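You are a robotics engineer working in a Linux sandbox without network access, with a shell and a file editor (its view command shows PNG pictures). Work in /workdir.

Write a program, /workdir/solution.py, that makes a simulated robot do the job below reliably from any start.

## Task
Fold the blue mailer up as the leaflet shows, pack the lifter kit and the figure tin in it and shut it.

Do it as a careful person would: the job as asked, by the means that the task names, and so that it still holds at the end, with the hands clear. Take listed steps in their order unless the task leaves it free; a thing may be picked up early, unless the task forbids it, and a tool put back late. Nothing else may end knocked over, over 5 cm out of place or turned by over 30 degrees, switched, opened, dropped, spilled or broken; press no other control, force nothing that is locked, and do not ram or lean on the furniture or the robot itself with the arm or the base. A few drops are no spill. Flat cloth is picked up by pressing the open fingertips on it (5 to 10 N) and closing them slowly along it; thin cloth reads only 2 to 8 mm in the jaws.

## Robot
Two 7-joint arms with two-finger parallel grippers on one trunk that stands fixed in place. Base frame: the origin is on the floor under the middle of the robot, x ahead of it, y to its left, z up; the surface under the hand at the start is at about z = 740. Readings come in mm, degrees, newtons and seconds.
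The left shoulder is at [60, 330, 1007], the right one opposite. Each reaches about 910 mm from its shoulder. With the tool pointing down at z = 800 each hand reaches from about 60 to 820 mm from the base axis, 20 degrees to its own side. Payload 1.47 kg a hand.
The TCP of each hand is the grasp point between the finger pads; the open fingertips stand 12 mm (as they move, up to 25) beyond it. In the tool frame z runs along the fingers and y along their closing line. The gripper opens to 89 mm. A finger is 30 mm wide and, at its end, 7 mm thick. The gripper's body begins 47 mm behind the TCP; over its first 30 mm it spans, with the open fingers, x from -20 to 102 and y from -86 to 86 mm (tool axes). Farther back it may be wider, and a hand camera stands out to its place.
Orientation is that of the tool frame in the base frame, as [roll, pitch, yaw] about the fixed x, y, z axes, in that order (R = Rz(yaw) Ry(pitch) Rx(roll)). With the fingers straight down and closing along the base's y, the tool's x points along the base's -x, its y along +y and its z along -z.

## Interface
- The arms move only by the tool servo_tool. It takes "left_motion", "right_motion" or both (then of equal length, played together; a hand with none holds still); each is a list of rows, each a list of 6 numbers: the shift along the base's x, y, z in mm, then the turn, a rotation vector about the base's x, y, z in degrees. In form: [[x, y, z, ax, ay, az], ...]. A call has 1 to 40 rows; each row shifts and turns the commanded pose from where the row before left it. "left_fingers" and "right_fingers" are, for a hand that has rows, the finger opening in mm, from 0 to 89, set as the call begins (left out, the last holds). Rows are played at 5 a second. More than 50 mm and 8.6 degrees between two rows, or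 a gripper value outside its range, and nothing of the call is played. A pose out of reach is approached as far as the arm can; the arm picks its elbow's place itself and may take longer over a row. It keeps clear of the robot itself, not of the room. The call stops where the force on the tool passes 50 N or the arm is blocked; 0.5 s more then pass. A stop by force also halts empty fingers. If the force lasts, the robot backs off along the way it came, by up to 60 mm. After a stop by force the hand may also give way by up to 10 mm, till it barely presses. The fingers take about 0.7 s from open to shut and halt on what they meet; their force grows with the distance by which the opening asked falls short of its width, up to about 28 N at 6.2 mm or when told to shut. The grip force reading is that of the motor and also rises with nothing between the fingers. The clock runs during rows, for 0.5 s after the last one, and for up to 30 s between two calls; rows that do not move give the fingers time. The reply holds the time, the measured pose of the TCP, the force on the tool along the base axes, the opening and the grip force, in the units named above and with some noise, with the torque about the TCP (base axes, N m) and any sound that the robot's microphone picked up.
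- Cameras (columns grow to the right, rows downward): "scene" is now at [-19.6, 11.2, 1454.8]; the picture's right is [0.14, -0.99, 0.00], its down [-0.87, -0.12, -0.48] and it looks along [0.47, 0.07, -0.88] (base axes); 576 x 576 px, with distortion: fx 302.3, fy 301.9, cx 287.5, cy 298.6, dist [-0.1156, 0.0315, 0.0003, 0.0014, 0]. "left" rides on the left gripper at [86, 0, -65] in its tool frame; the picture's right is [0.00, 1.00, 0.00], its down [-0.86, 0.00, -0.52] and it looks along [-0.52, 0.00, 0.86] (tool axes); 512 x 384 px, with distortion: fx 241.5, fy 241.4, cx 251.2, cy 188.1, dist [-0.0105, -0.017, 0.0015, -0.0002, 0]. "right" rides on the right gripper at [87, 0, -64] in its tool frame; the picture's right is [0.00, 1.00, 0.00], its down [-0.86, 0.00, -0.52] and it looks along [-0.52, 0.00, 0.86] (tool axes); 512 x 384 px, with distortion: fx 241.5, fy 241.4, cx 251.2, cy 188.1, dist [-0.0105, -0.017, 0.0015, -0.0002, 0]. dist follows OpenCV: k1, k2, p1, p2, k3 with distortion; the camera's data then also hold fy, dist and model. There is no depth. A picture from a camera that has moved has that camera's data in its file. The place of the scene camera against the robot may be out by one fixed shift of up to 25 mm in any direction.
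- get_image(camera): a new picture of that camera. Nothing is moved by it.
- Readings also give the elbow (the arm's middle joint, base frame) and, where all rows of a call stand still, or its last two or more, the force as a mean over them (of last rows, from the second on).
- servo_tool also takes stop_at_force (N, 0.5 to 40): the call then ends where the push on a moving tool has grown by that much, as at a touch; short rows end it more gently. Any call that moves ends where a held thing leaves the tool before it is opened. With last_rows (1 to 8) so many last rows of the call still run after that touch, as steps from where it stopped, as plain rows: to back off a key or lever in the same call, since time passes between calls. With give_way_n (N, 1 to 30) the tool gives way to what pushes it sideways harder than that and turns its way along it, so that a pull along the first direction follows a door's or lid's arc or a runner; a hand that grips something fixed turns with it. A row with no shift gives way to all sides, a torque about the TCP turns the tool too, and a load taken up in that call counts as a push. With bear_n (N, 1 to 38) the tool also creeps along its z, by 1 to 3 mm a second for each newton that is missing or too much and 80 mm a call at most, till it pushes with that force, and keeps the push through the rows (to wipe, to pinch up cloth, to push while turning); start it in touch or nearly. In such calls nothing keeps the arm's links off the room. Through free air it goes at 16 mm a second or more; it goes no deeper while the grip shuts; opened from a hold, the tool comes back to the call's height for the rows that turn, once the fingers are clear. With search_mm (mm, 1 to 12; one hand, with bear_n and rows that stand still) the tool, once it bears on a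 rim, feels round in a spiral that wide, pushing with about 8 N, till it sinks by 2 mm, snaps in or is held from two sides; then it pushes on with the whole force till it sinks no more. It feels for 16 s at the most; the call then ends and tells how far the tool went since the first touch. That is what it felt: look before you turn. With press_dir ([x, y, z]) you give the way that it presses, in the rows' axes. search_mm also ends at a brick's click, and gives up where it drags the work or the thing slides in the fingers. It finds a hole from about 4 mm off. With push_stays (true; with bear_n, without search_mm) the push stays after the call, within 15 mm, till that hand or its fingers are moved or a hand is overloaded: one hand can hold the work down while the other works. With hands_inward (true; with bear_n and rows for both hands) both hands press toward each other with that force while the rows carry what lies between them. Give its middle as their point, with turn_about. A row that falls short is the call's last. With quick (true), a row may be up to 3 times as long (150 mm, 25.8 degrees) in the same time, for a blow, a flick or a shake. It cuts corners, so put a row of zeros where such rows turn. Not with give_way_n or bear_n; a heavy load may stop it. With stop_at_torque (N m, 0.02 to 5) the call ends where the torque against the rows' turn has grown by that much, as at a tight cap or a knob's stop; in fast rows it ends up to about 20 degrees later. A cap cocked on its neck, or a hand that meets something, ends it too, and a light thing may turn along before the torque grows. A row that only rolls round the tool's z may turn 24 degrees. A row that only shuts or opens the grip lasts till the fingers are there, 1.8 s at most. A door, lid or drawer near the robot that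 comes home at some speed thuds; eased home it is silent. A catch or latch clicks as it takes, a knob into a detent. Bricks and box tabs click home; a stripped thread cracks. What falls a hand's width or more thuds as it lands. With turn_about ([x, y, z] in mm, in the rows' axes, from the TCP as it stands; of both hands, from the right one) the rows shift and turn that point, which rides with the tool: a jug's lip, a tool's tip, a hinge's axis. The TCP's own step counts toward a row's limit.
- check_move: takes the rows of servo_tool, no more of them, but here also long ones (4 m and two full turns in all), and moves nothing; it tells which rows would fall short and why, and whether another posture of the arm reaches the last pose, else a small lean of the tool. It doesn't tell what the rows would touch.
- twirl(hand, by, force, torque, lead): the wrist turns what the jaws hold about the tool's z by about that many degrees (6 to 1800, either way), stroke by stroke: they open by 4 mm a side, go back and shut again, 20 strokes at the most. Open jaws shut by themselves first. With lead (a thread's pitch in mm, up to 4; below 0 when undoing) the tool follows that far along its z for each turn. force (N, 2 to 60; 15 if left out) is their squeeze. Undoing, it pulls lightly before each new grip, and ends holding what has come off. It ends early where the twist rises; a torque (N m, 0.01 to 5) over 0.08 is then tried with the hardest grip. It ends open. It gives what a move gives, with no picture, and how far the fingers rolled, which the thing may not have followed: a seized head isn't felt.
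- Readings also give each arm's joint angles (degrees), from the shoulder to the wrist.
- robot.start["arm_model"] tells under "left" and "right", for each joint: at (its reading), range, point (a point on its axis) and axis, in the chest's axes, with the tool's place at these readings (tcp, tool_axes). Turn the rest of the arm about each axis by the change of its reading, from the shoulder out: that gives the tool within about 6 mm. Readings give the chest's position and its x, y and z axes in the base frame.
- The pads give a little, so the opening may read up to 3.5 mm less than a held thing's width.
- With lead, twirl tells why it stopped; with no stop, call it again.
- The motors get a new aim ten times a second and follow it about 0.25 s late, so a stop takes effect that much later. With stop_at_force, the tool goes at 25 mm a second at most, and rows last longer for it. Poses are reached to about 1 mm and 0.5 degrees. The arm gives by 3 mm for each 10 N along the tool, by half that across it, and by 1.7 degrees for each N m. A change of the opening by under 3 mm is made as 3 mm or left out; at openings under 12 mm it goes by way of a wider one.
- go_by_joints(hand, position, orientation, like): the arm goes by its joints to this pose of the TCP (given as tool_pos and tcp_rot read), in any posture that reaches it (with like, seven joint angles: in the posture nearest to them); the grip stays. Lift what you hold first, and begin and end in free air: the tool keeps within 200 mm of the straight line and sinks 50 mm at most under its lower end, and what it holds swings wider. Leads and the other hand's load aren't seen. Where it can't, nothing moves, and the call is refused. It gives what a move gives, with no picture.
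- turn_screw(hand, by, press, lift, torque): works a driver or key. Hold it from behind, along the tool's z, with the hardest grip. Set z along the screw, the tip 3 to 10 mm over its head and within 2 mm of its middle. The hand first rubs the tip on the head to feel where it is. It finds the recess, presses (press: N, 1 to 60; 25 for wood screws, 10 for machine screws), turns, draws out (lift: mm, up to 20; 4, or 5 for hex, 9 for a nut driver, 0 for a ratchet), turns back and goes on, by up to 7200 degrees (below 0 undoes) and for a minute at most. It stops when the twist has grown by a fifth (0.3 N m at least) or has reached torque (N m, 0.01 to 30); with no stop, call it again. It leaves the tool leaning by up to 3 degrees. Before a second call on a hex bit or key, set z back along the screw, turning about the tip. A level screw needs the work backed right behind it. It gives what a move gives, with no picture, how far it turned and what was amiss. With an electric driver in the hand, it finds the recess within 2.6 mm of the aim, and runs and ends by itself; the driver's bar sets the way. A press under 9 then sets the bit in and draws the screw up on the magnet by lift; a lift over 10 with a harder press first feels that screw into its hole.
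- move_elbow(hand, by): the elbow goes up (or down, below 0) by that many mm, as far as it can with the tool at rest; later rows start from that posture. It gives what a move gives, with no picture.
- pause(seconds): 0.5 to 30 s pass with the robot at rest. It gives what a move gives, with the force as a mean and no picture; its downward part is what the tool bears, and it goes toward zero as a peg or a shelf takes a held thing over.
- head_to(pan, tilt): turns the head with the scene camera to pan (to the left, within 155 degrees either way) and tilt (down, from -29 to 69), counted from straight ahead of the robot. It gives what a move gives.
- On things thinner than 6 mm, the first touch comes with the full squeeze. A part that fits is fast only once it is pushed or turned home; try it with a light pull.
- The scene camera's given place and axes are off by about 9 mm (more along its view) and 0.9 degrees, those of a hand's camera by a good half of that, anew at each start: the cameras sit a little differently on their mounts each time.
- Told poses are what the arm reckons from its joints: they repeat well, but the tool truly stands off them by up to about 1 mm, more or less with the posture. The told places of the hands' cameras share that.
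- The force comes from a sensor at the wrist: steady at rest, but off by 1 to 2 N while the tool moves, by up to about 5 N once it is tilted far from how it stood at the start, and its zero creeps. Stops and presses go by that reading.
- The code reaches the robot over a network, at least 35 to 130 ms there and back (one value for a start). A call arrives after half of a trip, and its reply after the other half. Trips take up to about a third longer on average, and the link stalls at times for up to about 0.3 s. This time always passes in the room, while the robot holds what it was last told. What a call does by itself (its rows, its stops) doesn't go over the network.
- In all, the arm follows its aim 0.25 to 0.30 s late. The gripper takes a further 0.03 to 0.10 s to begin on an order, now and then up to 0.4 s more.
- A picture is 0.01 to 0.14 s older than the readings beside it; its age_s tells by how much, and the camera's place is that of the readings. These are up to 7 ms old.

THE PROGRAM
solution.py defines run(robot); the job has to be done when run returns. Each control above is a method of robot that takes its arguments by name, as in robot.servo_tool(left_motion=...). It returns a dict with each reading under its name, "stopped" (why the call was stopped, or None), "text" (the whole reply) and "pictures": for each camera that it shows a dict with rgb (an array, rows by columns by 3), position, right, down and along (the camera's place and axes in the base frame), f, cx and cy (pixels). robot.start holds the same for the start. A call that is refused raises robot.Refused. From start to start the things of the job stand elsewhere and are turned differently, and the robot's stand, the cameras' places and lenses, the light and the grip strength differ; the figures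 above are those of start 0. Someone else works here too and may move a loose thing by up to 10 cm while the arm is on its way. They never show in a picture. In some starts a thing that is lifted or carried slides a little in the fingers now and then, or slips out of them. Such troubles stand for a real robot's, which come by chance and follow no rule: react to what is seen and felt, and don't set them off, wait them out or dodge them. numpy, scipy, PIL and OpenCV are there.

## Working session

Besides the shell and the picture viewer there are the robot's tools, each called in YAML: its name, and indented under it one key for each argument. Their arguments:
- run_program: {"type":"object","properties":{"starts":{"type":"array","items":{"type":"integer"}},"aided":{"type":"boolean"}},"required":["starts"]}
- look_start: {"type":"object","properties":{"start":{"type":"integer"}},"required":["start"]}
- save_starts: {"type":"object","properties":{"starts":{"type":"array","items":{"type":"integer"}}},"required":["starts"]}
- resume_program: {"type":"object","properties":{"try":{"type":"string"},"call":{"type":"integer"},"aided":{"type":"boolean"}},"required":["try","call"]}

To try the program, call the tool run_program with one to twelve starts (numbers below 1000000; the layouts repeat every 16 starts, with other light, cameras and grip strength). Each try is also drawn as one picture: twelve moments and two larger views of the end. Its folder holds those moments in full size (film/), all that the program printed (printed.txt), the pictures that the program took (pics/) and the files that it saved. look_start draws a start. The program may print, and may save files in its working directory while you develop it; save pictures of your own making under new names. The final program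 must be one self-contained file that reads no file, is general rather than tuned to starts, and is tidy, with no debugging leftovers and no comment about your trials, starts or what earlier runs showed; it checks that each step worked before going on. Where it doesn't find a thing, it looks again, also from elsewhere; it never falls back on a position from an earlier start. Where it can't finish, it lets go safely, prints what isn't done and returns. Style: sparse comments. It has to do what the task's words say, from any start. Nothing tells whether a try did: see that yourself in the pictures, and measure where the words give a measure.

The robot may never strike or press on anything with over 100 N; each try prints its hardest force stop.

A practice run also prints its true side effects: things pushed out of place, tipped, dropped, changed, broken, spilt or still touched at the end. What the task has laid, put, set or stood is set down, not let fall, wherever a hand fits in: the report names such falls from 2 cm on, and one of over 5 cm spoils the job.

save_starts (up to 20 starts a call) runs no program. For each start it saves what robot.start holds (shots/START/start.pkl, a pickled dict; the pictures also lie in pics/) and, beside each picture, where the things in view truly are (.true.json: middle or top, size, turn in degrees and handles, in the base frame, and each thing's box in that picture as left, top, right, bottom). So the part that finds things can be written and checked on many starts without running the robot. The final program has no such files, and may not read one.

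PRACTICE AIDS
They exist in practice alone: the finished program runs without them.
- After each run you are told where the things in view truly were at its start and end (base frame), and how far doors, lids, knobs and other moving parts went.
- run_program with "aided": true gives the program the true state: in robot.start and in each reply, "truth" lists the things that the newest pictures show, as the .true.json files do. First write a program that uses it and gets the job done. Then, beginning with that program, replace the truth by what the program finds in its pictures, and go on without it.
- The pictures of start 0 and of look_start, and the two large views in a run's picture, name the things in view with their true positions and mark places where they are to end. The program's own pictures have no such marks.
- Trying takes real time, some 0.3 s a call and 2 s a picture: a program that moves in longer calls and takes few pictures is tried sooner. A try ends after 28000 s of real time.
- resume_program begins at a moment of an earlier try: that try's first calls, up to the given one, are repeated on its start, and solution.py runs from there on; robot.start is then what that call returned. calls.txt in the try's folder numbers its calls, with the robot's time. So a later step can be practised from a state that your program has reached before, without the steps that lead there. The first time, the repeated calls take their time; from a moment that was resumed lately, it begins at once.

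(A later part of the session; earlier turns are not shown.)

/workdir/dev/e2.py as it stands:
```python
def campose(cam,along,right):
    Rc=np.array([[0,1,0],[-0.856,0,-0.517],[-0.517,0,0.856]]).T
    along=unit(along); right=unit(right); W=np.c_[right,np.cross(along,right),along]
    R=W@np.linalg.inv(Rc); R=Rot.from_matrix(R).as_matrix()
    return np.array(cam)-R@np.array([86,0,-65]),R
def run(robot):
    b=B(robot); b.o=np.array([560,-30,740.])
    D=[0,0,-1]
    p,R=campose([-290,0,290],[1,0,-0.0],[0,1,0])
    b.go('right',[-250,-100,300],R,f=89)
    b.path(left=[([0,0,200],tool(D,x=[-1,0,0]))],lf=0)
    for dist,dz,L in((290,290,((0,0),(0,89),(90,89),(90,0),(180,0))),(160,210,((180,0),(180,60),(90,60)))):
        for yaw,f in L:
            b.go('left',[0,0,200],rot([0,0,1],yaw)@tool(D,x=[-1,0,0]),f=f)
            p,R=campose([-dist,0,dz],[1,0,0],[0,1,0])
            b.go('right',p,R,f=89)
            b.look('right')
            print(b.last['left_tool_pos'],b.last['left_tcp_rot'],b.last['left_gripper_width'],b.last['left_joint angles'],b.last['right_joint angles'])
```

```bash
cd /workdir; cat src/c_arms.py; sed -n 1,330p src/d_steps.py
```

```text
class Arms:
    """Plays paths of poses given in the mailer's frame."""

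    def __init__(self, robot):
        self.robot = robot
        self.reply = robot.start
        self.origin, self.axes = vec(0, 0, TABLE), np.eye(3)
        self.aim = {side: self.measured(side) for side in HAND}
        self.clicked = False

    def measured(self, side):
        angles = self.reply[HAND[side] + "_tcp_rot"]
        return (vec(*self.reply[HAND[side] + "_tool_pos"]),
                Rotation.from_euler("xyz", angles, degrees=True).as_matrix())

    def settle(self, *sides):
        self.aim.update({side: self.measured(side) for side in sides})

    def local(self, pose):
        return self.axes.T @ (pose[0] - self.origin), self.axes.T @ pose[1]

    def pose(self, side):
        return self.local(self.aim[side])

    def position(self, side):
        return self.local(self.measured(side))[0]

    def force(self, side):
        return self.axes.T @ self.reply[HAND[side] + "_ft_force"]

    def opening(self, side):
        return self.reply[HAND[side] + "_gripper_width"]

    def holds_card(self, side):
        return 1.5 < self.opening(side) < 5.5

    def rows(self, paths, step):
        rows = {side: [] for side in paths}
        for k in range(max(map(len, paths.values()))):
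            legs = {}
            for side, path in paths.items():
                position, rotation = path[min(k, len(path) - 1)]
                old, new = self.aim[side], (self.origin + self.axes @ position, self.axes @ rotation)
                legs[side] = np.r_[new[0] - old[0], Rotation.from_matrix(new[1] @ old[1].T).as_rotvec(degrees=True)]
                self.aim[side] = new
            size = max(max(np.linalg.norm(leg[:3]) / step, np.linalg.norm(leg[3:]) / 8) for leg in legs.values())
            count = max(1, int(np.ceil(size - 1e-6)))
            for side, leg in legs.items():
                rows[side] += [(leg / count).tolist()] * count
        return rows

    def play(self, paths, fingers=None, step=40, slack=15, **options):
        """Returns whether the paths were played to their end, or False after a touch that was asked for."""
        rows, short = self.rows(paths, step), False
        options.update({HAND[side] + "_fingers": float(width) for side, width in (fingers or {}).items()})
        for first in range(0, max(map(len, rows.values())), 40):
            motion = {HAND[side] + "_motion": part[first:first + 40] for side, part in rows.items()}
            self.reply = self.robot.servo_tool(**motion, **options)
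            self.clicked |= "click" in str(self.reply.get("heard"))
            short |= "out of reach" in self.reply["text"]
            if self.reply["stopped"]:
                break
        stopped = self.reply["stopped"]
        gap = max(np.linalg.norm(self.measured(side)[0] - self.aim[side][0]) for side in paths)
        if stopped or short or "bear_n" in options:
            self.settle(*paths)
        if stopped and not (fingers if "left the tool" in stopped else "stop_at_force" in options):
            raise Failed(stopped)
        if short and not stopped and gap > slack:
            raise Failed("a pose is out of the arm's reach")
        return not stopped

    def move(self, side, path, fingers=None, **options):
        return self.play({side: path}, None if fingers is None else {side: fingers}, **options)

    def nudge(self, side, *by, **options):
        return self.move(side, [shifted(self.pose(side), *by)], **options)

    def travel(self, paths, fingers=None):
        """A move that ends in free air, where the measured pose is the commanded one."""
        self.play(paths, fingers, slack=60)
        self.settle(*paths)

    def fly(self, side, path, fingers=None):
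        self.travel({side: path}, None if fingers is None else {side: fingers})

    def posture(self, side, pose, elbow, wrist):
        """Joint angles for a pose, with the upper arm leant out by about `elbow` and the last joint near `wrist`."""
        model = self.robot.start["arm_model"][HAND[side]]
        position, rotation = self.origin + self.axes @ pose[0] - self.robot.start["chest position"], self.axes @ pose[1]

        def misses(joints):
            axes, shift, points = np.eye(3), np.zeros(3), []
            for point, axis, angle in zip(np.array(model["point"]), model["axis"], joints - model["at"]):
                points.append(shift + axes @ point)
                axes = axes @ turn(unit(vec(*axis)), angle)
                shift = points[-1] - axes @ point
            return np.r_[shift + axes @ model["tcp"] - position,
                         200 * (axes @ np.transpose(model["tool_axes"]) - rotation).ravel(),
                         30 * (unit(points[3] - points[0]) - (0, side * sin(elbow), cos(elbow)))]

        lowest, highest = np.transpose(model["range"]) + [[8], [-8]]
        lowest[1:3] = 15
        lowest[6], highest[6] = max(lowest[6], wrist - 110), min(highest[6], wrist + 110)
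        return least_squares(misses, [*POSTURE, wrist], bounds=(lowest, highest)).x

    def swing_to(self, side, pose, elbow, wrist=-80):
        """Goes through free air by the joints, since rows would let the elbow drift."""
        angles = Rotation.from_matrix(self.axes @ pose[1]).as_euler("xyz", degrees=True)
        position, like = self.origin + self.axes @ pose[0], self.posture(side, pose, elbow, wrist)
        try:
            self.reply = self.robot.go_by_joints(hand=HAND[side], position=position.tolist(),
                                                 orientation=angles.tolist(), like=like.tolist())
        except self.robot.Refused:
            return self.fly(side, [pose])
        self.settle(side)
        require(not self.reply["stopped"], self.reply["stopped"])

    def draw_in_elbow(self, side):
        if side * self.reply[HAND[side] + "_elbow"][1] > 560:
            self.reply = self.robot.move_elbow(hand=HAND[side], by=50)
            self.settle(side)

    def grip(self, side, width):
        self.move(side, [self.pose(side)] * 4, width)
        return self.opening(side)

    def touch(self, side, depth, force=2):
        """Goes down slowly; returns whether it met something."""
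        return not self.nudge(side, 0, 0, -depth, step=1.5, stop_at_force=force)

    def bear(self, side, force):
        self.nudge(side, 0, 0, 0, bear_n=force, push_stays=True, press_dir=[0, 0, -1])

    def wait(self, seconds):
        self.reply = self.robot.pause(seconds=seconds)


def park_pose(side):
    """In the base frame, clear of the scene camera's view."""
    return vec(400, 390 * side, TABLE + 320), pointing(-side * V - U / 2, 15 * side)


def rest_pose(side, middle):
    """In the base frame, with the mailer in the hand camera's view."""
    return vec(np.clip(middle[0] - 20, 345, 430), middle[1] + 200 * side, TABLE + 260), pointing(-side * V, 55 * side)


def survey_poses(side, middle):
    """In the base frame, three views of the flat mailer from different sides."""
    for camera, sideways, back in (-U - side * V / 3, 10, 0), (U - side * V / 2, 10, -15), (-side * V, 31, 0):
        rotation = pointing(camera, side * sideways, back)
        position = middle + vec(20, 0, 0) - rotation @ (vec(86, 0, -65) + 300 * vec(-0.52, 0, 0.86))
        stretch = (position - WRIST * rotation[:, 2] - SHOULDER * (1, side, 1)) * (1, 1, 0)
        yield position - stretch * max(0, 1 - 540 / np.linalg.norm(stretch)), rotation


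def slanted(side, lean=45):
    """Fingers down and inward. The tool is rolled, or the wrist's limit would force the elbow far out."""
    return pointing(turn(Z, 1.15 * lean * side) @ -U, lean * side)


def ready_pose(side):
    return vec(-24, 220 * side, 190), pointing(-U, 49 * side)


def front_grip(angle, sink=0):
    """Holds the front wall, folded to an angle."""
    pivot = vec(-DEPTH, 0, SKIN - sink)
    return swing((pivot + vec(0, -30 - LEAN / 3, 59.4), pointing(V, -LEAN)), pivot, V, angle - 90)


def floor_grip(floor):
    """Holds the front wall while the floor is raised about the back crease."""
    pose = front_grip(np.interp(floor, [45, 80, 96], [90, 80, 72]))
    return shifted(pose, 2 * DEPTH * (1 - cos(floor)), 0, 2 * DEPTH * sin(floor))


def wall_grip(side, lean, front=90, v=40):
    """Holds the upright front wall from one side, out of the other hand's way."""
    pose = vec(-DEPTH, v * side, 60), pointing(-side * V, lean * side)
    return swing(pose, vec(-DEPTH, 0, SKIN), V, front - 90)


def tuck_grip(side, back=90, lid=0, tuck=0):
    pose = vec(DEPTH, 35 * side, 216), pointing(-side * V, 30 * side)
    pose = swing(pose, vec(DEPTH, 0, RIM + LID), V, -tuck)
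    pose = swing(pose, vec(DEPTH, 0, RIM), V, -lid)
    return swing(pose, vec(DEPTH, 0, SKIN), V, 90 - back)


def flap_push(side, root, toward, angle, radius, gap=0):
    """A shut finger against a flap that swings on an upright crease, from sideways to `toward` u."""
    along = vec(toward * sin(angle), side * cos(angle), 0)
    normal = vec(-toward * cos(angle), side * sin(angle), 0)
    rotation = ready_pose(side)[1]
    offset = SKIN + np.abs(normal @ rotation) @ (15, 4.6, 0) + gap
    return tip(root + radius * along + offset * normal, rotation)


def lid_point(lid, back_from_tuck, gap=0):
    """A point on the lid's outer face."""
    along, normal = vec(-sin(lid), 0, cos(lid)), vec(cos(lid), 0, sin(lid))
    return vec(DEPTH, -15, RIM) + (LID - back_from_tuck) * along + (SKIN + gap) * normal


def lid_push(lid, back_from_tuck, opening, tilt=0, gap=0):
    """The rear finger of the open jaws on the lid."""
    rotation = turn(V, -tilt) @ pointing(V)
    return tip(lid_point(lid, back_from_tuck, gap), rotation, opening, np.sign(rotation[0, 1]))


def lid_wedge(lid, tuck):
    """One fingertip on the lid and one on the tuck flap: the pose and the opening."""
    along, normal = vec(-sin(lid + tuck), 0, cos(lid + tuck)), vec(cos(lid + tuck), 0, sin(lid + tuck))
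    span = lid_point(lid, 38) - (lid_point(lid, 0, -SKIN) + 30 * along + SKIN * normal)
    opening = np.linalg.norm(span)
    return lid_push(lid, 38, opening, np.degrees(np.arctan2(span[2], span[0]))), opening


class Job:
    def __init__(self, robot):
        self.robot, self.arms, self.eyes = robot, Arms(robot), Eyes(robot)
        self.angles = self.eyes.angles
        self.attempt, self.holder, self.laden = 0, None, False

    def look(self, *hinges):
        if not self.eyes.track(hinges):
            raise Failed("the mailer is not to be seen")
        self.arms.origin, self.arms.axes = self.eyes.frame()

    def confirm(self, *hinges):
        before = self.eyes.place
        self.look(*hinges)
        require(np.abs(self.eyes.place - before).max() < 12, "the mailer has moved")

    def park(self, *sides):
        for side in sides:
            self.arms.swing_to(side, self.arms.local(park_pose(side)), 35)

    def rest(self, ways):
        """Takes hands by the given ways to where their cameras see the mailer."""
        arms = self.arms
        arms.play({side: way or [arms.pose(side)] for side, way in ways.items()}, slack=np.inf)
        for side in ways:
            arms.swing_to(side, arms.local(rest_pose(side, arms.origin)), 35 if side == LEFT else 60)
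        arms.travel({side: [arms.pose(side)] for side in ways}, dict.fromkeys(ways, 89))

    def feel_for(self, side, point, rotation):
        self.arms.fly(side, [tip(point + 30 * Z, rotation), tip(point + 11 * Z, rotation)], 0)
        require(self.arms.touch(side, 16), "the card is not under the finger")

    def pin(self, side, point, rotation, force):
        self.feel_for(side, point, rotation)
        self.arms.bear(side, force)
        self.confirm("back")

    def pinch(self, side, where, opening, *hinges):
        arms = self.arms
        arms.fly(side, [shifted(backed(where(), 70), 0, 0, 20), backed(where(), 55)], opening)
        self.confirm(*hinges)
        arms.move(side, [backed(where(), 45), where()])
        arms.grip(side, 0)
        require(arms.holds_card(side), "the card is not in the jaws")

    def let_go(self, side, opening):
        self.arms.grip(side, opening)
        self.holder = None if side == self.holder else self.holder
        away = backed(self.arms.pose(side), 70)
        self.rest({side: [away, (vec(min(away[0][0], 50), 170 * side, 270), away[1])]})

    def retreat(self):
        """Sets down what the hand carries, lets go of everything and draws both hands back."""
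        arms = self.arms
        arms.settle(*HAND)
        if self.laden and arms.opening(RIGHT) > 30:
            arms.touch(RIGHT, 100, 3)
        self.laden = False
        for side in RIGHT, LEFT:
            if np.linalg.norm(arms.aim[side][0] - rest_pose(side, arms.origin)[0]) > 20:
                arms.draw_in_elbow(side)
                self.let_go(side, min(arms.opening(side) + 20, 89))

    def take_stock(self):
        loose = [name for name in self.angles if name not in self.eyes.fixed]
        if not self.eyes.track(loose):
            self.park(LEFT, RIGHT)
            self.look(*loose)
        self.gather()

    def gather(self):
        self.arms.origin, self.arms.axes = self.eyes.frame()
        self.rest({LEFT: [], RIGHT: []})
        self.look()

    def survey(self):
        arms = self.arms
        arms.travel({side: [arms.local(park_pose(side))] for side in HAND}, dict.fromkeys(HAND, 89))
        self.park(LEFT, RIGHT)
        for _ in range(3):
            self.eyes.find_blank()
            for side in HAND:
                for pose in survey_poses(side, self.eyes.frame()[0]):
                    arms.fly(side, [arms.local(pose)])
                    self.eyes.collect(HAND[side])
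                self.park(side)
            self.eyes.collect("scene")
            if self.eyes.calibrate():
                self.eyes.map_table()
                return self.gather()
        raise Failed("the cameras do not agree on the mailer")

    def slide(self, goal, *sides):
        """Slides the mailer over the table with the hands that are on it, first away from the goods."""
        def riding(pose, place):
            axes = turn(Z, place[2])
            return arms.local((vec(*place[:2], TABLE) + axes @ pose[0], axes @ pose[1]))

        arms = self.arms
        aside = self.eyes.place + np.r_[arms.axes[:2, 1] * 20, 0]
        places = [aside] + [aside + (goal - aside) * k for k in sweep(0, 1, 0.1)]
        arms.play({side: [riding(arms.pose(side), place) for place in places] for side in sides}, step=15)
        self.eyes.place = goal

    def draw_blank(self, goal):
        """Draws the flat card along under a fingertip of each hand. It follows them only in part."""
        arms, spots = self.arms, {LEFT: vec(135, 20, 0), RIGHT: vec(-40, -20, 0)}
        for side, spot in spots.items():
            arms.swing_to(side, (spot + (0, 30 * side, 130), pointing(-side * V, 15 * side)), 35)
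        self.confirm()
        for side, spot in spots.items():
            self.feel_for(side, spot, pointing(-side * V, 15 * side))
        arms.play({side: [shifted(arms.pose(side), 0, 0, -3)] for side in HAND}, step=1.5)
        self.slide(goal, LEFT, RIGHT)
        arms.travel({side: [shifted(arms.pose(side), 0, 0, up) for up in (15, 110)] for side in HAND})
        self.gather()

    def front_edge(self):
        """How far and how steeply the front edge stands from the back crease."""
        floor, wall = self.angles["floor"], self.angles["floor"] + self.angles["front"]
        out, up = 2 * DEPTH * cos(floor) + WALL * cos(wall), 2 * DEPTH * sin(floor) + WALL * sin(wall)
        return np.hypot(out, up), np.degrees(np.arctan2(up, out))

    def pry_front_edge(self):
        """Lifts the front edge by friction on the side of a fingertip, so that it stays a little off the table."""
        arms, rotation, reach = self.arms, turn(V, 3) @ pointing(V), self.front_edge()[0]
        above = tip((DEPTH - reach + 15, -30, 9), rotation)
        arms.fly(RIGHT, [shifted(above, 0, 0, 30), above], 0)
        require(arms.touch(RIGHT, 12), "the front wall is not under the finger")
        start = shifted(above, -26, 0, arms.position(RIGHT)[2] - above[0][2] + 1)
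        arms.fly(RIGHT, [shifted(start, 26, 0, 10), shifted(start, 0, 0, 10), start])
        if not arms.touch(RIGHT, 6.5, 1.5):
            arms.nudge(RIGHT, 0, 0, start[0][2] - 4.6 - arms.position(RIGHT)[2])
        slack = arms.force(RIGHT)[0]
        arms.nudge(RIGHT, 8, 0, 0, step=2)
        for _ in range(6):
            if slack - arms.force(RIGHT)[0] > 4:
                break
            arms.nudge(RIGHT, 2, 0, 0, step=1)
        foot = arms.pose(RIGHT)
        arms.move(RIGHT, [shifted(foot, reach * (1 - cos(a)) + 1.2 * np.sqrt(a), 0, reach * sin(a))
                          for a in np.r_[0.3, 0.7, 1.2, 2:36]], step=8)
        arms.fly(RIGHT, [shifted(arms.pose(RIGHT), -12, 0, 0), shifted(arms.pose(RIGHT), -30, 0, 0)])

    def lift_front_edge(self):
        """Raises the floor about the back crease with one finger under the front edge, then grips the front wall."""
        arms, (reach, start) = self.arms, self.front_edge()
        start = max(start, 7)

        def under(angle):
            lean = np.interp(angle, [7, 50], [14, LEAN])
            rotation = turn(V, np.interp(angle, [50, 80], [-20, -10])) @ pointing(V, -lean)
            point = DEPTH - (reach - 3) * cos(angle), -32, SKIN + reach * sin(angle)
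            return tip(point, rotation, 60, -1, beyond=np.interp(angle, [7, 40, 80], [14, 11, 24]))

        arms.move(RIGHT, [shifted(under(start), -15, 0, 50), shifted(under(start), -15, 0, 0), under(start)], 60)
        arms.move(RIGHT, [under(a) for a in sweep(start, 80, 3)])
        arms.move(RIGHT, [floor_grip(80)] * 4, 0, step=8)
        require(arms.holds_card(RIGHT), "the front wall is not in the jaws")

    def raise_front_wall(self):
        """Takes the flat front wall by its faces and lowers the floor again, which leaves the wall upright."""
        arms, leaning = self.arms, pointing(U, 40, 15)
        for _ in range(3):
            goal = self.eyes.clear_place()
            if self.front_edge()[1] + self.angles["back"] < 4 and (abs(goal - self.eyes.place) > (20, 30, 12)).any():
                self.draw_blank(goal)
        arms.swing_to(LEFT, (vec(85, 30, 120), leaning), 30)
        arms.swing_to(RIGHT, (vec(-100, -50, 130), pointing(V, -10)), 40)
        self.confirm()
        self.angles.update(floor=self.angles["floor"] + self.angles["back"], back=0)
        self.pin(LEFT, vec(92, -20, 0), leaning, 20)
        for _ in range(3):
            if self.front_edge()[1] < 4:
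                self.pry_front_edge()
                self.confirm("floor", "front")
        require(self.front_edge()[1] >= 4, "the front edge does not come up")
        self.lift_front_edge()
        arms.move(RIGHT, [floor_grip(a) for a in sweep(80, 96, 4)])
        arms.wait(4)
        arms.move(RIGHT, [floor_grip(a) for a in sweep(96, 50, 4)])
        self.rest({LEFT: [shifted(arms.pose(LEFT), 0, 20, 40), (vec(85, 170, 190), pointing(U, 40))]})
        arms.move(RIGHT, [floor_grip(a) for a in sweep(50, 0, 5)])
        self.angles.update(floor=0, front=90, back=44)

    def fold_front_wall(self):
        arms = self.arms
        if self.angles["front"] < 45:
            self.raise_front_wall()
        else:
            self.pinch(RIGHT, lambda: front_grip(self.angles["front"]), 40, "front")
            arms.move(RIGHT, [front_grip(a) for a in sweep(self.angles["front"], 90, 4)])
            self.angles["front"] = 90
        self.look("back")
        self.slide(self.eyes.clear_place(), RIGHT)
        self.confirm("back")
        over = 147 + 2 * self.attempt
        arms.move(RIGHT, [front_grip(a, np.interp(a, [138, 147], [0, 4]))
                          for a in np.r_[sweep(90, 138, 4), sweep(138, over, 2)]])
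        arms.wait(4 + 3 * self.attempt)
        arms.move(RIGHT, [front_grip(a) for a in sweep(over, 87, 6)])
        self.let_go(RIGHT, 40)
        self.angles["front"] = 86
        self.look("floor", "front", "back")
        require(self.angles["front"] > 74, "the front wall does not stay up")

    def fold_back_wall(self):
        arms, leaning = self.arms, pointing(-U, -40)

        def behind(angle, radius=200):
            point = (DEPTH + radius * cos(angle) + SKIN * sin(angle), -20,
                     SKIN + radius * sin(angle) - SKIN * cos(angle))
            return tip(point, pointing(-U, 20, np.interp(radius, [60, 200], [15, 0])), across=15)

        def beyond(height=None):
            now = self.angles["back"] + 0.7 * self.angles["lid"]
            end = DEPTH + (WALL + LID + TUCK) * cos(now) + 12
            return tip((end, -20, height or 205 * sin(max(now - 15, 10))), pointing(-U, 20), across=15)

        self.angles.update(floor=0, back=self.angles["back"] + self.angles["floor"])
        inward = [behind(a, r) for a, r in zip(np.linspace(132, 140, 8), np.linspace(200, 55, 8))]
        arms.swing_to(LEFT, (vec(120, 150, 260), pointing(-U - V, 30)), 35, -120)
        arms.travel({RIGHT: [(vec(-10, -170, 110), leaning)], LEFT: [beyond(230)]}, {LEFT: 0, RIGHT: 0})
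        self.pin(RIGHT, vec(0, -138, 0), leaning, 18)
        start = max(self.angles["back"] + 0.7 * self.angles["lid"] - 15, 10)
        arms.move(LEFT, [beyond()] + [behind(a, np.interp(a, [15, 40], [205, 200])) for a in sweep(start, 132, 4)]
                  + inward + [behind(a, 55) for a in sweep(140, 149 + 2 * self.attempt, 3)])
        arms.wait(4 + 3 * self.attempt)
        arms.move(LEFT, inward[::-1] + [behind(a) for a in sweep(132, 75, 8)])
        self.rest({LEFT: [(vec(140, 60, 290), pointing(-U, 20)), (vec(100, 220, 290), pointing(-U - V, 30))],
                   RIGHT: [shifted(arms.pose(RIGHT), 0, -10, 40), ready_pose(RIGHT)]})
        self.angles["back"] = 80
        self.look("front", "back")
        require(self.angles["back"] > 70, "the back wall does not stay up")
        self.angles["floor"] = 0
        self.eyes.fixed.add("floor")

    def fold_flap(self, side, root, toward, radii, over):
        def pushing(angle, gap=0):
            radius = np.interp(angle, [0, 50, 90, 137], radii)
            return flap_push(side, root, toward, angle, radius, gap)

        arms, start = self.arms, pushing(0, 14)
        arms.swing_to(side, ready_pose(side), *((20, 120) if side == LEFT else (55, -120)))
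        arms.fly(side, [shifted(start, 0, 70 * side, 50), shifted(start, 0, 40 * side, 0)], 0)
        arms.move(side, [start])
        arms.move(side, [pushing(a) for a in np.r_[0, sweep(0, over + 4 * self.attempt, 6)]], step=8)
        arms.wait(3 + 2 * self.attempt)
```

```bash
cd /workdir; sed -n 330,653p src/d_steps.py; cat src/z_dev.py
```

```text
        arms.wait(3 + 2 * self.attempt)
        arms.fly(side, [pushing(a) for a in sweep(over, 84, 12)]
                 + [shifted(pushing(84), 0, 60 * side, 35), ready_pose(side)])

    def fold_ears(self, side):
        ears, lean = (("ear", side, 1), ("ear", side, -1)), 45 if side == LEFT else 60
        if side == LEFT:
            self.park(RIGHT)
            for name in GOODS:
                self.eyes.find_good(name, ["scene"])
            self.rest({RIGHT: []})
        self.pinch(-side, lambda: wall_grip(-side, lean, self.angles["front"]), 55, "front")
        self.arms.move(-side, [wall_grip(-side, lean)], step=4)
        self.angles["front"] = 90
        self.look("back")
        if side == LEFT:
            self.slide(self.eyes.clear_place(), RIGHT)
            self.confirm("back")
        for ear, radii, over in zip(ears, ([40, 38, 32, 43], [36, 30, 32, 43]), (163, 154)):
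            if self.angles[ear] < 76:
                self.fold_flap(side, vec(ear[2] * DEPTH, side * 85, 15), -ear[2], radii, over)
                self.angles[ear] = 85
        self.rest({side: []})
        self.let_go(-side, 50)
        self.look("front", "back", *ears)
        require(min(self.angles[ear] for ear in ears) >= 76, f"the {HAND[side]} ears do not stay in")

    def hold_tuck(self, side):
        def now(share=1):
            back, lid, tuck = (self.angles[name] for name in ("back", "lid", "tuck"))
            return tuck_grip(side, 90 + share * (back - 90), share * lid, share * tuck)

        if self.holder == side:
            return
        if self.holder:
            self.let_go(self.holder, 70)
            self.look("lid")
        self.pinch(side, now, 70)
        self.holder = side
        self.arms.move(side, [now(share) for share in sweep(1, 0, 0.2)])
        self.angles.update(back=90, lid=0, tuck=0)
        self.look()

    def roll_side(self, side):
        """Raises a side wall and rolls its inner wall over the ears; the other hand holds the tuck flap."""
        arms, leaning, upright = self.arms, slanted(side), pointing(-U)
        strips = [(name, side) for name in ("outer", "top", "inner")]

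        def at(v, z, rotation, opening=0, finger=0):
            return tip((-24, side * v, z), rotation, opening, finger)

        def raising(angle, opening=0):
            radius = np.interp(angle, [5, 45], [125, 113])
            return at(WIDTH + radius * cos(angle) + 5 * sin(angle),
                      SKIN + radius * sin(angle) - 5 * cos(angle) * min(1, angle / 45), leaning, opening, -side)

        def rolling(angle):
            radius, gap = np.interp(angle, [90, 180], [50, 42]), np.interp(angle, [90, 180], [SKIN, 3])
            rotation = slanted(side, np.interp(angle, [90, 170], [45, 0]))
            return at(WIDTH + radius * cos(angle) + gap * sin(angle),
                      RIM + radius * sin(angle) - gap * cos(angle), rotation, 50, -side)

        self.hold_tuck(-side)
        held, steep = arms.pose(-side), slanted(side, 30)
        pivot, roll = (WIDTH, 7.5) if ("outer", -side) in self.eyes.fixed else (220, 5.2)
        arms.swing_to(side, (ready_pose(side)[0], leaning), 25 if side == LEFT else 50)
        arms.fly(side, [at(236, 60, steep)], 0)
        arms.play({side: [at(236, 13, steep)], -side: [swing(held, vec(0, -side * pivot, 0), U, side * roll)]}, step=15)
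        arms.move(side, [at(226, 13, slanted(side, 42)), at(212, 13, leaning)], step=15)
        arms.move(-side, [shifted(held, 0, 0, -2)], step=5)
        arms.move(side, [raising(a) for a in sweep(6, 75, 4)])
        arms.move(side, [raising(75, w) for w in (17, 34, 50)] + [raising(a, 50) for a in sweep(75, 84, 3)], 50)
        arms.move(side, [rolling(a) for a in sweep(80, 180, 4)])
        arms.clicked = False
        arms.move(side, [at(v, z, upright, 50) for v, z in ((71, 40), (75, 30), (85, 20), (85, 10))], step=4)
        for attempt in range(3):
            if attempt:
                arms.move(side, [at(85, 80, upright, 50)] * 3 + [at(85, 10, upright, 50)], 50, step=10)
            for v, width in ((83, 28), (83, 16), (85, 0)):
                arms.move(side, [at(v, 10, upright, 50)] * 4, width)
            require(7.5 < arms.opening(side) < 12, f"the {HAND[side]} wall is not between the jaws")
            arms.grip(side, 40)
            arms.fly(side, [at(85, 80, upright, 40)])
            arms.grip(side, 0)
            arms.move(side, [shifted(at(85, 71, upright), 8 * attempt, 0, 0)])
            arms.nudge(side, 0, 0, -11 - attempt, step=1.5)
            arms.fly(side, [at(85, 85, upright)])
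            if arms.clicked:
                break
        self.rest({side: [at(85, 110, upright), (vec(-24, 230 * side, 200), upright)]})
        arms.move(-side, [held])
        locked = strips + [("ear", side, 1), ("ear", side, -1)]
        self.angles.update(dict.fromkeys(locked + ["front", "back"], 90))
        self.look(strips[0])
        require(arms.clicked and self.angles[strips[0]] > 80, f"the {HAND[side]} wall does not click home")
        locked += ["front", "back"] * (("outer", -side) in self.eyes.fixed)
        self.angles.update(dict.fromkeys(locked, 90))
        self.eyes.fixed.update(locked)

    def fold_wing(self, side):
        wing = "wing", side
        self.hold_tuck(-side)
        self.fold_flap(side, vec(DEPTH, side * 77, 122), -1, [42, 36, 36, 43], 159)
        self.rest({side: []})
        self.angles[wing] = 89
        self.look(wing)
        require(self.angles[wing] > 81, f"the {HAND[side]} wing does not stay in")

    def lay_lid_back(self):
        """Bends the tuck flap in and the lid back, so that a hand fits into the box."""
        def bend(*stages):
            legs = [np.linspace(start, end, 2 + int(np.abs(np.subtract(start, end)).max() / 4))
                    for start, end in zip(stages, stages[1:])]
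            arms.move(RIGHT, [tuck_grip(RIGHT, 90, *angles) for angles in np.vstack(legs)])

        arms = self.arms
        self.pinch(LEFT, lambda: wall_grip(LEFT, 15, v=25), 30)
        if self.holder != RIGHT:
            self.pinch(RIGHT, lambda: tuck_grip(RIGHT, 90, self.angles["lid"], self.angles["tuck"]), 50, "lid", "tuck")
        bend((self.angles["lid"], self.angles["tuck"]), (-85, 85), (-103, 135))
        arms.wait(4 + 3 * self.attempt)
        bend((-103, 135), (-47, 72))
        self.let_go(RIGHT, 50)
        self.let_go(LEFT, 25)
        self.angles.update(lid=-49, tuck=73)
        self.look("lid", "tuck")
        require(self.angles["lid"] < -36 and self.angles["tuck"] > 58, "the lid does not stay back")

    def where_is(self, name, span=WIDTHWISE):
        """The middle of the thing's underside and the way to hold it."""
        foot, heading = self.eyes.goods[name]
        if span == LENGTHWISE:
            heading += 90 if heading < 45 else -90
        return self.arms.local((foot, pointing(vec(cos(heading), sin(heading), 0))))

    def finger_room(self, name, other, span=WIDTHWISE):
        """How far the open fingers round one thing stay from the other."""
        (foot, rotation), (middle, axes) = self.where_is(name, span), self.where_is(other)
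        fingers = [(x, side * (GOODS[name][span] / 2 + y), 0) for x in (-15, 0, 15) for y in (8, 18) for side in HAND]
        within = (foot + fingers @ rotation.T - middle) @ axes
        return (np.abs(within) - vec(*GOODS[other]) / 2)[:, :2].max(1).min()

    def seek(self, name):
        self.park(RIGHT)
        for pan, tilt in (12, 60), (-25, 55), (-50, 55):
            self.robot.head_to(pan=pan, tilt=tilt)
            if self.eyes.find_good(name, ["scene", "right", "left"]):
                break
        else:
            self.eyes.goods[name] = None
        self.robot.head_to(pan=12, tilt=60)
        require(self.eyes.goods[name], f"the {name} is not to be seen")

    def sight(self, name, hover):
        """Measures the thing from above, or else from somewhat aside."""
        foot, rotation = self.where_is(name)
        for aside in (0, 0, 0), (45, 0, -40), (-45, 0, -40), (0, 50, -40):
            self.arms.fly(RIGHT, [tip(foot + hover * Z + rotation @ aside, rotation)], GOODS[name][1] + 16)
            if self.eyes.find_good(name, ["right"]):
                return np.linalg.norm((self.where_is(name)[0] - foot)[:2])
        raise Failed(f"the {name} is not where it was")

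    def locate(self, name):
        if self.attempt or not self.eyes.goods[name]:
            self.seek(name)
        self.sight(name, 170)
        if name == KIT:
            self.eyes.find_good(TIN, ["right"])
        require(any(self.sight(name, 65) < 5 for _ in range(3)), f"the {name} does not lie still")

    def grasp(self, name, span=WIDTHWISE):
        """Feels for what the thing lies on and grips its upper half; returns how high above its foot."""
        arms, width, height = self.arms, GOODS[name][span], GOODS[name][2]
        foot, rotation = self.where_is(name, span)
        above = tip(foot + (height + 6) * Z, rotation, width + 16)
        arms.move(RIGHT, [shifted(above, 0, 0, 25), above], width + 16)
        require(arms.touch(RIGHT, height + 22, 3), f"there is nothing under the {name}")
        level = foot[2] + height + 6 + arms.position(RIGHT)[2] - above[0][2]
        require(level < foot[2] + height - 7, f"the fingers do not fit round the {name}")
        lift = max(height - 10 - 2 * self.attempt, 2)
        arms.move(RIGHT, [tip((*foot[:2], level + lift), rotation, width)])
        require(abs(arms.grip(RIGHT, width - 5) - width) < 3.5, f"the {name} is not in the jaws")
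        return lift

    def set_tin_aside(self):
        arms = self.arms
        self.locate(TIN)
        foot, rotation = self.where_is(KIT)
        away = 22 * rotation[:, 1] * np.sign((self.where_is(TIN)[0] - foot) @ rotation[:, 1])
        self.grasp(TIN, max((WIDTHWISE, LENGTHWISE), key=lambda span: self.finger_room(TIN, KIT, span)))
        self.laden = True
        arms.move(RIGHT, [shifted(arms.pose(RIGHT), *by) for by in (5 * Z, 5 * Z + away)], step=8)
        arms.touch(RIGHT, 18, 3)
        arms.grip(RIGHT, arms.opening(RIGHT) + 14)
        self.laden = False
        arms.nudge(RIGHT, 0, 0, 60)

    def put_in(self, name, floor, lift):
        arms, width, square = self.arms, GOODS[name][1], pointing(V)
        (u, v, _), rotation = arms.pose(RIGHT)
        way = [((u, v, 36), rotation), ((-30, min(v, -185), 36), square), ((-30, -175, 36), square),
               ((-30, -160, 80), square), ((-30, -10, 80), square), ((0, 0, 76), square), ((0, 0, floor + 18), square)]
        self.laden = True
        arms.move(RIGHT, [tip(point + lift * Z, turned, width) for point, turned in way], step=30)
        require(abs(arms.opening(RIGHT) - width) < 3.5, f"the {name} has slipped out")
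        arms.move(RIGHT, [tip((0, 0, max(18, floor + lift - 2)), square, width)], step=2, stop_at_force=3)
        arms.grip(RIGHT, width + 5)
        self.laden = False
        arms.move(RIGHT, [tip((0, 0, 80), square, width)], step=20)
        self.rest({RIGHT: [tip((-30, -10, 110), square), (vec(-30, -10, 200), square)]})

    def lies_in_box(self, name, floor):
        if not self.eyes.find_good(name, ["right", "left", "scene"], floor):
            return False
        foot, rotation = self.where_is(name)
        span = np.abs(rotation[:2, :2]) @ GOODS[name][:2] / 2
        return (np.abs(foot[:2] - (5, 0)) + span < (48, 76)).all() and foot[2] < floor + 12

    def pack(self, name, floor):
        if self.attempt and self.lies_in_box(name, floor):
            return
        self.locate(name)
        if name == KIT and self.eyes.goods[TIN] and self.finger_room(KIT, TIN) < 3:
            self.set_tin_aside()
            self.locate(KIT)
        lift = self.grasp(name)
        require(not self.eyes.sticks_out(name), f"the {name} is not held by its middle")
        self.put_in(name, floor, lift)
        self.look()
        require(self.lies_in_box(name, floor), f"the {name} is not in the box")

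    def hold_corner(self):
        """Presses on the left wall, with its outer edge nested between the fingertips."""
        arms, rotation = self.arms, pointing(U, 60)

        def at(v, z):
            return tip((0, v, z), rotation, 10, np.sign(rotation[2, 1]))

        arms.fly(LEFT, [at(200, 180), at(150, 110), at(100, RIM + 4)], 10)
        arms.move(LEFT, [at(82.7, RIM + 4)], step=4)
        require(arms.touch(LEFT, 7), "the left wall is not under the finger")
        arms.bear(LEFT, 15)
        arms.wait(1)
        self.confirm("lid", "tuck")

    def bring_lid_over(self):
        def behind(lid, gap=0):
            point = lid_point(lid, 15) if lid > 0 else lid_point(lid, 0, -SKIN) + vec(2 + gap, 0, -15)
            return tip(point, pointing(-U, -25), across=15)

        arms, lid = self.arms, min(self.angles["lid"], 0)
        start = behind(lid, 14)
        arms.fly(RIGHT, [(vec(40, -150, 260), pointing(V - U)), (vec(*start[0][:2], 250), start[1]), start], 0)
        arms.move(RIGHT, [behind(a) for a in sweep(lid - 3, 76, 4)])
        arms.wait(3 + 2 * self.attempt)
        self.rest({RIGHT: [behind(a) for a in sweep(76, 15, 8)] + [shifted(behind(15), 0, 0, 70)]})
        self.angles["lid"] = 31
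        self.look("lid", "tuck")
        require(self.angles["lid"] > 18, "the lid does not come over")

    def tuck_in(self):
        """Bends the tuck flap under between two fingertips and presses the lid down; returns its height."""
        arms, lid = self.arms, min(self.angles["lid"], 40)
        start = lid_push(lid, 22, 80, gap=9)
        arms.fly(RIGHT, [shifted(start, 0, -60, 80), shifted(start, 0, 0, 50), start], 80)
        arms.move(RIGHT, [lid_push(lid + (48 - lid) * k, 22 + 16 * k, 80, -14 * k) for k in sweep(0, 1, 0.15)])
        for tuck in (68, 85, 102, 118):
            pose, opening = lid_wedge(48, tuck)
            arms.move(RIGHT, [pose] * 2, opening)
        arms.move(RIGHT, [lid_wedge(a, 118)[0] for a in sweep(48, 68, 2)])
        pose, opening = lid_wedge(69, 100)
        arms.move(RIGHT, [pose] * 2, opening)
        arms.move(RIGHT, [lid_push(71, 38, 60)] * 2, 60)
        down = arms.move(RIGHT, [lid_push(a, 38, 60, -5) for a in sweep(71, 90, 2)], stop_at_force=10)
        arms.nudge(RIGHT, 0, 0, 28)
        if down or arms.position(RIGHT)[2] < 125:
            arms.fly(RIGHT, [tip((-38, 0, RIM + 22), pointing(V))] * 3 + [tip((-38, 0, RIM + 12), pointing(V))], 0)
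            arms.touch(RIGHT, 16, 6)
            arms.wait(2)
        return arms.position(RIGHT)[2] - 24.5

    def shut(self):
        arms = self.arms
        self.hold_corner()
        if self.angles["lid"] <= 18:
            self.bring_lid_over()
        height = self.tuck_in()
        self.rest({RIGHT: [shifted(arms.pose(RIGHT), 0, 0, 60), (vec(-30, -150, 220), pointing(V))]})
        self.rest({LEFT: [shifted(arms.pose(LEFT), 0, 15, 20), shifted(arms.pose(LEFT), 0, 90, 100)]})
        self.angles.update(lid=91, tuck=89)
        self.look("lid")
        require(height < RIM + 3 and self.angles["lid"] > 80, "the lid is not shut")

    def insist(self, step, *arguments):
        """Runs a step; after trouble it lets go, measures the mailer anew and tries again."""
        for self.attempt in range(4):
            try:
                if self.attempt:
                    self.retreat()
                    self.take_stock()
                return step(*arguments)
            except (Failed, self.robot.Refused) as trouble:
                print("Trouble:", trouble)
        self.retreat()
        raise Failed("it has not worked in four attempts")

    def work(self):
        steps = [("front wall", self.fold_front_wall), ("back wall", self.fold_back_wall),
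                 ("left ears", self.fold_ears, LEFT), ("right ears", self.fold_ears, RIGHT),
                 ("left wall", self.roll_side, LEFT), ("right wall", self.roll_side, RIGHT),
                 ("right wing", self.fold_wing, RIGHT), ("left wing", self.fold_wing, LEFT),
                 ("tuck flap", self.lay_lid_back), ("packing the kit", self.pack, KIT, 3),
                 ("packing the tin", self.pack, TIN, 22), ("shutting the lid", self.shut)]
        try:
            self.survey()
            while steps:
                self.insist(*steps[0][1:])
                steps.pop(0)
        except (Failed, self.robot.Refused) as trouble:
            print(f"Not done ({trouble}):", ", ".join(step[0] for step in steps))


def run(robot):
    Job(robot).work()


# ---- development shim ----
import sys, pickle, time
np.set_printoptions(precision=1, suppress=True, linewidth=200)
def truth_name(h):
    if isinstance(h,str): return {'front':'front wall','back':'back wall','lid':'lid','tuck':'tuck flap','floor':'blue mailer'}[h]
    s=HAND[h[1]]
    if h[0]=='ear': return f"{s} {'back' if h[2]>0 else 'front'} ear"
    return s+' '+{'outer':'outer wall','top':'wall top','inner':'inner wall','wing':'lid wing'}[h[0]]
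def short(h): return h if isinstance(h,str) else h[0][:3]+'LR'[h[1]<0]+('' if len(h)<3 else 'bf'[h[2]<0])
class Spy:
    def __init__(s,robot):
        s.r=robot; s.start=robot.start; s.Refused=robot.Refused; s.n=0; s.rec=[]; s.log=[]; s.job=None; s.T={}; s.stamp={}; s.looks=[]; s.snap={'maps':None}
    def where(s):
        f=sys._getframe(2); w=[]
        while f:
            if f.f_locals.get('self').__class__.__name__=='Job' and f.f_code.co_name not in('look','insist','work','track'): w.append(f'{f.f_code.co_name}:{f.f_lineno}')
            f=f.f_back
        return '<'.join(w[:1]+w[1:][-1:])
    def __getattr__(s,name):
        def call(**kw):
            try: o=getattr(s.r,name)(**kw)
            except s.Refused as e: print('!!Refused',name,str(e)[:200]); raise
            s.n+=1; w=s.where(); j=s.job; e=j.eyes
            s.snap[s.n]=dict(state=e.state(),mounts=e.mounts.copy(),balances=e.balances.copy(),fixed=set(e.fixed),goods=dict(e.goods),holder=j.holder,aim=None if o.get('stopped') or 'bear_n' in kw else dict(j.arms.aim))
            if e.room is not None: s.snap['maps']=s.snap['maps'] or [np.int16(np.clip(m,-100,100)) for m in(e.inland,e.room)]
            if name=='get_image':
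                T={t['name'].replace('blue mailer ',''):t for t in o.get('truth') or []}; s.T.update(T); s.stamp.update({k:s.n for k in T})
                s.rec.append(dict(n=s.n,cam=kw['camera'],where=w,truth=T,angles=dict(s.job.angles),place=np.array(s.job.eyes.place),reply={k:v for k,v in o.items() if k.startswith(('left_','right_'))}))
                if o.get('heard'): print(s.n,'heard',o['heard'])
            elif name in('go_by_joints','move_elbow'): print(s.n,w,name,kw['hand'],np.round(o[kw['hand']+'_joint angles']).astype(int),o[kw['hand']+'_elbow'],'!!'+o['stopped'] if o['stopped'] else '')
            elif name=='servo_tool':
                s.log.append(dict(n=s.n,where=w,kw=kw,o={k:v for k,v in o.items() if k not in('pictures','truth')}))
                a=s.job.arms; t=''
                for side,h in HAND.items():
                    if h+'_motion' in kw:
                        p=a.axes.T@(np.array(o[h+'_tool_pos'])-a.origin)
                        t+=f" {h[0]}{p} e{p-a.pose(side)[0]} F{a.axes.T@o[h+'_ft_force']} w{o[h+'_gripper_width']} j{np.round(o[h+'_joint angles']).astype(int)}"+(f" ELB{o['left_elbow'][1]:.0f}" if side==LEFT and o['left_elbow'][1]>565 else '')
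                x=[l for l in o['text'].split('\n') if 'out of reach' in l or 'heard' in l]
                st=o['stopped'] and ('touch' if 'stop_at_force' in kw and 'limit' not in o['stopped'] and 'left the' not in o['stopped'] else '!!'+o['stopped'][:110])
                print(s.n,w,t,st or '',*['!!'+l[:200] if 'reach' in l else l for l in x])
            return o
        return call
_refine=Eyes.refine
def refine(self,*a):
    r=_refine(self,*a); self.tried.append(r[1:]); return r
Eyes.refine=refine
_track=Eyes.track
def track(self,h):
    s=self.robot; before=self.state(); t0=time.process_time(); self.tried=[]; r=_track(self,h); self.quality=np.ravel(self.tried)
    new={k:t for k,t in s.T.items() if s.stamp[k]>s.n-3}; m=new.get('blue mailer')
    err=m and np.r_[self.place[:2]-m['centre'][:2],self.place[2]-m['yaw']-90]
    tr={k:new.get(truth_name(k),{}).get('now',np.nan) for k in self.angles}
    s.snap[s.n]['state']=self.state()
    s.looks.append(dict(n=s.n,before=before,after=self.state(),hinges=list(h),fixed=set(self.fixed),mounts=self.mounts.copy(),balances=self.balances.copy(),truth=new,ok=r))
    print(s.n,'LOOK' if r else '!!LOOK',s.where(),self.place,'err',err,'q',np.round(self.quality).astype(int),' '.join(f"{short(k)}{'*'*(k in h)}={a:.0f}/{tr[k]:.0f}" for k,a in self.angles.items() if (k in h and (len(h)<6 or abs(a)>4)) or abs(a-tr[k])>5),m and m['tilt'] and f"tilt={m['tilt']}" or '',f'{time.process_time()-t0:.0f}s')
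    return r
Eyes.track=track
_spot=Eyes.spot
def spot(self,name,view,foot=10):
    f=_spot(self,name,view,foot); t=self.robot.T.get(name)
    print(self.robot.n,'SPOT',name,view.camera,f and (f[0],round(f[1]%180)),'err',f and t and (f[0]-t['centre']+[0,0,t['size'][2]/2],round((f[1]-t['yaw']+90)%180-90,1)))
    return f
Eyes.spot=spot
_cal=Eyes.calibrate
def calibrate(self):
    r=_cal(self); print('CALIB',r,self.place,self.mounts.round(1).tolist(),self.balances.round(2).tolist(),[tuple(int(x) for x in self.support([v],self.state())) for v in self.survey]); return r
Eyes.calibrate=calibrate
_clear=Eyes.clear_place
def clear_place(self):
    r=_clear(self); print('PLACE',self.place,'->',r); return r
Eyes.clear_place=clear_place
_init=Job.__init__
def init(self,robot): robot.job=self; _init(self,robot)
Job.__init__=init
_run=run
def run(robot):
    s=Spy(robot)
    try: _run(s)
    finally:
        for k in('rec','log','looks','snap'): pickle.dump(getattr(s,k),open(k+'.pkl','wb'))
        print('.'*1480)
```

```bash
cd /workdir; ls -t dev | head -8; ls -t /tmp/*.py | head -5; cat /tmp/e2.py; ls runs | tail -22; cat dev/mkexp.py; cat dev/v10.py
```

```text
v11.py
v10.py
k19.py
k18.py
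v7.py
k16.py
v9.py
mkexp.py
/tmp/exp.py
/tmp/e2.py
/tmp/e1.py
/tmp/c.py
/tmp/p.py
def work(self):
    self.insist(self.pack,KIT,3); self.insist(self.pack,TIN,22)
066_start295
066_start298
066_start301
066_start302
067_start400
067_start401
067_start402
067_start403
067_start404
067_start405
067_start406
067_start407
068_start408
068_start409
068_start410
068_start411
068_start412
068_start413
068_start414
068_start415
069_start409
070_start409
"""mkexp.py RUN CALL expfile: builds solution.py that restores the Job's state at that call and runs work() from expfile."""
import sys,pickle,base64,zlib,os,numpy as np
run,n,f=sys.argv[1],int(sys.argv[2]),sys.argv[3]; d=f'/workdir/runs/{run}/'
if os.path.exists(d+'snap.pkl'):
    S=pickle.load(open(d+'snap.pkl','rb')); st=dict(S[n]); st['maps']=S['maps']
else:
    L=[l for l in pickle.load(open(d+'looks.pkl','rb')) if l['n']<=n][-1]
    st=dict(state=L['after'],mounts=L['mounts'],tints=L['tints'],fixed=L['fixed'],goods={},holder=None,aim=None,maps=None)
if 'balances' not in st:
    sys.path.insert(0,'/workdir/dev'); from v7 import balances; st['balances']=balances(d)
blob=base64.b64encode(zlib.compress(pickle.dumps(st))).decode()
open('/tmp/exp.py','w').write(f'''
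import base64,zlib
def restore(self):
    st=pickle.loads(zlib.decompress(base64.b64decode("{blob}"))); e=self.eyes
    e.keep(st['state']); e.mounts[:]=st['mounts']; e.balances[:]=st['balances']; e.fixed=st['fixed']; e.goods=st['goods']; self.holder=st['holder']
    if st['maps']: e.inland,e.room=(np.float32(m) for m in st['maps'])
    if st['aim']: self.arms.aim=st['aim']
    self.arms.origin,self.arms.axes=e.frame(); self.robot.n={n}
def peek(self,cam='scene'):
    self.robot.get_image(camera=cam); T=self.robot.rec[-1]['truth']; m=T.get('blue mailer',{{}})
    print('   TRUE',m.get('centre'),m.get('yaw'),'tilt',m.get('tilt'),{{k:t['now'] for k,t in T.items() if abs(t.get('now',0))>2}})
'''+open(f).read()+'''
def _work(self):
    restore(self)
    try: work(self)
    except Failed as e: print('FAILED',e)
Job.work=_work
''')
os.system('/workdir/build.sh dev /tmp/exp.py')
import sys,glob,json,os,numpy as np,cv2
sys.path.insert(0,'/workdir'); np.set_printoptions(precision=1,suppress=True,linewidth=200)
G={}; exec(''.join(open(f'/workdir/src/{n}.py').read() for n in('a_head','b_model','b_eyes')),G)
def load(f):
    j=json.load(open(f[:-4]+'.json')); j['rgb']=cv2.imread(f)[...,::-1].copy()
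    for k in('position','right','down','along'): j[k]=np.array(j[k])
    return j
class Replay:
    def __init__(s,d): s.files=sorted(f for f in glob.glob(d+'/pics/*.png') if not os.path.basename(f).startswith('000')); s.i=0
    def head_to(s,**k): pass
    def goto(s,n): s.i=[k for k,f in enumerate(s.files) if os.path.basename(f).startswith(f'{n:03d}')][0]
    def get_image(s,camera):
        f=s.files[s.i]; s.i+=1; assert camera in f,(f,camera); return {'pictures':{camera:load(f)}}
def eyes(d):
    r=Replay(d); e=G['Eyes'](r); e.find_blank()
    for c in['left']*3+['right']*3+['scene']: e.collect(c)
    print('cal',e.calibrate(),e.place); return r,e
if __name__=='__main__':
    r,e=eyes('/workdir/runs/067_start402')
    for k in e.angles:
        if k not in('floor','lid','tuck'): e.angles[k]=90
    e.fixed={k for k in e.angles if k not in('lid','tuck') and k[0]!='wing'}; e.place=np.array([421,229,2.])
    r.goto(335); print(e.track([('wing',1)]),e.place,{k:round(a,1) for k,a in e.angles.items() if k not in e.fixed})
    views=[e.view(c) for c in e.CAMERAS]; st,a,b=e.refine(views,e.state(),()); print(st[:3],a,b,[e.support([v],st) for v in views])
    out=[]
    for v in views:
        m=v.match(e.card,e.card.fold(st),3); im=cv2.resize(v.picture['rgb'][...,::-1],None,fx=1.5,fy=1.5)
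        for p,ag,me in zip(v.project(m.points),m.against,m.merit): cv2.circle(im,tuple(np.int32(p*1.5+.25)),1,(0,0,255) if ag else (0,255,0) if me>.3 else (255,255,255),-1)
        out.append(im[:576,100:600])
        print(v.camera,{e.card.names[k]:int(n) for k,n in enumerate(np.bincount(m.panel[m.against])) if n})
    cv2.imwrite('/tmp/m.png',np.hstack(out[:2]))
```

```bash
cd /workdir; cat dev/v11.py; ls runs/070_start409 runs/070_start409/pics | head -60
```

```text
import sys,pickle; sys.path.insert(0,'/workdir/dev')
from v10 import *
S=pickle.load(open('/workdir/runs/068_start409/snap.pkl','rb')); st=S[306]
e=G['Eyes'](None); e.mounts[:]=st['mounts']; e.balances[:]=st['balances']; e.inland=np.float32(S['maps'][0])
ls=G['least_squares']
def spy(f,x):
    r=ls(f,x); print('    fit',r.x,round(np.linalg.norm(r.fun)/6,2),r.fun[::3]); return r
G['least_squares']=spy
for n,name in((394,'figure tin'),(412,'lifter kit'),(432,'figure tin'),(407,'lifter kit'),(427,'figure tin')):
    print(n,e.spot(name,e.view('right',load(f'/workdir/runs/070_start409/pics/{n}_right.png'))))
out=[]
for n,name,p,h in((412,'lifter kit',(497,-228,750),112.5),(432,'figure tin',(573.2,-196.8,749.5),105.2)):
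    v=e.view('right',load(f'/workdir/runs/070_start409/pics/{n}_right.png')); size=np.array(G['GOODS'][name],float)
    im=np.ascontiguousarray(v.picture['rgb'][...,::-1])
    c=(np.argwhere(np.ones((2,2,2)))-.5)*size+size*G['Z']/2
    for q in v.project(p+c@G['turn'](G['Z'],h).T): cv2.circle(im,tuple(np.int32(q)),2,(255,255,0),-1)
    redness,yellowness=np.moveaxis(-np.diff(np.log(v.rgb+4)),2,0)
    mask=(yellowness > 0.55) & (yellowness > redness + 0.38) & (redness > -0.1) if name=='lifter kit' else (redness > 0.35) & (redness > yellowness + 0.12)
    for px in G['patches'](mask,mask): cv2.polylines(im,[np.int32(px)],True,(255,0,255),1)
    out.append(im)
cv2.imwrite('/tmp/m.png',np.hstack(out))
runs/070_start409:
calls.txt
film
film.png
log.pkl
looks.pkl
pics
printed.txt
rec.pkl
snap.pkl
solution.py

runs/070_start409/pics:
349_scene.json
349_scene.png
351_right.json
351_right.png
352_right.json
352_right.png
354_right.json
354_right.png
361_left.json
361_left.png
362_right.json
362_right.png
363_scene.json
363_scene.png
368_left.json
368_left.png
369_right.json
369_right.png
370_scene.json
370_scene.png
371_right.json
371_right.png
372_left.json
372_left.png
375_scene.json
375_scene.png
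378_right.json
378_right.png
379_right.json
379_right.png
381_right.json
381_right.png
384_scene.json
384_scene.png
387_right.json
387_right.png
389_right.json
389_right.png
394_right.json
394_right.png
401_scene.json
401_scene.png
404_right.json
404_right.png
405_right.json
405_right.png
407_right.json
```

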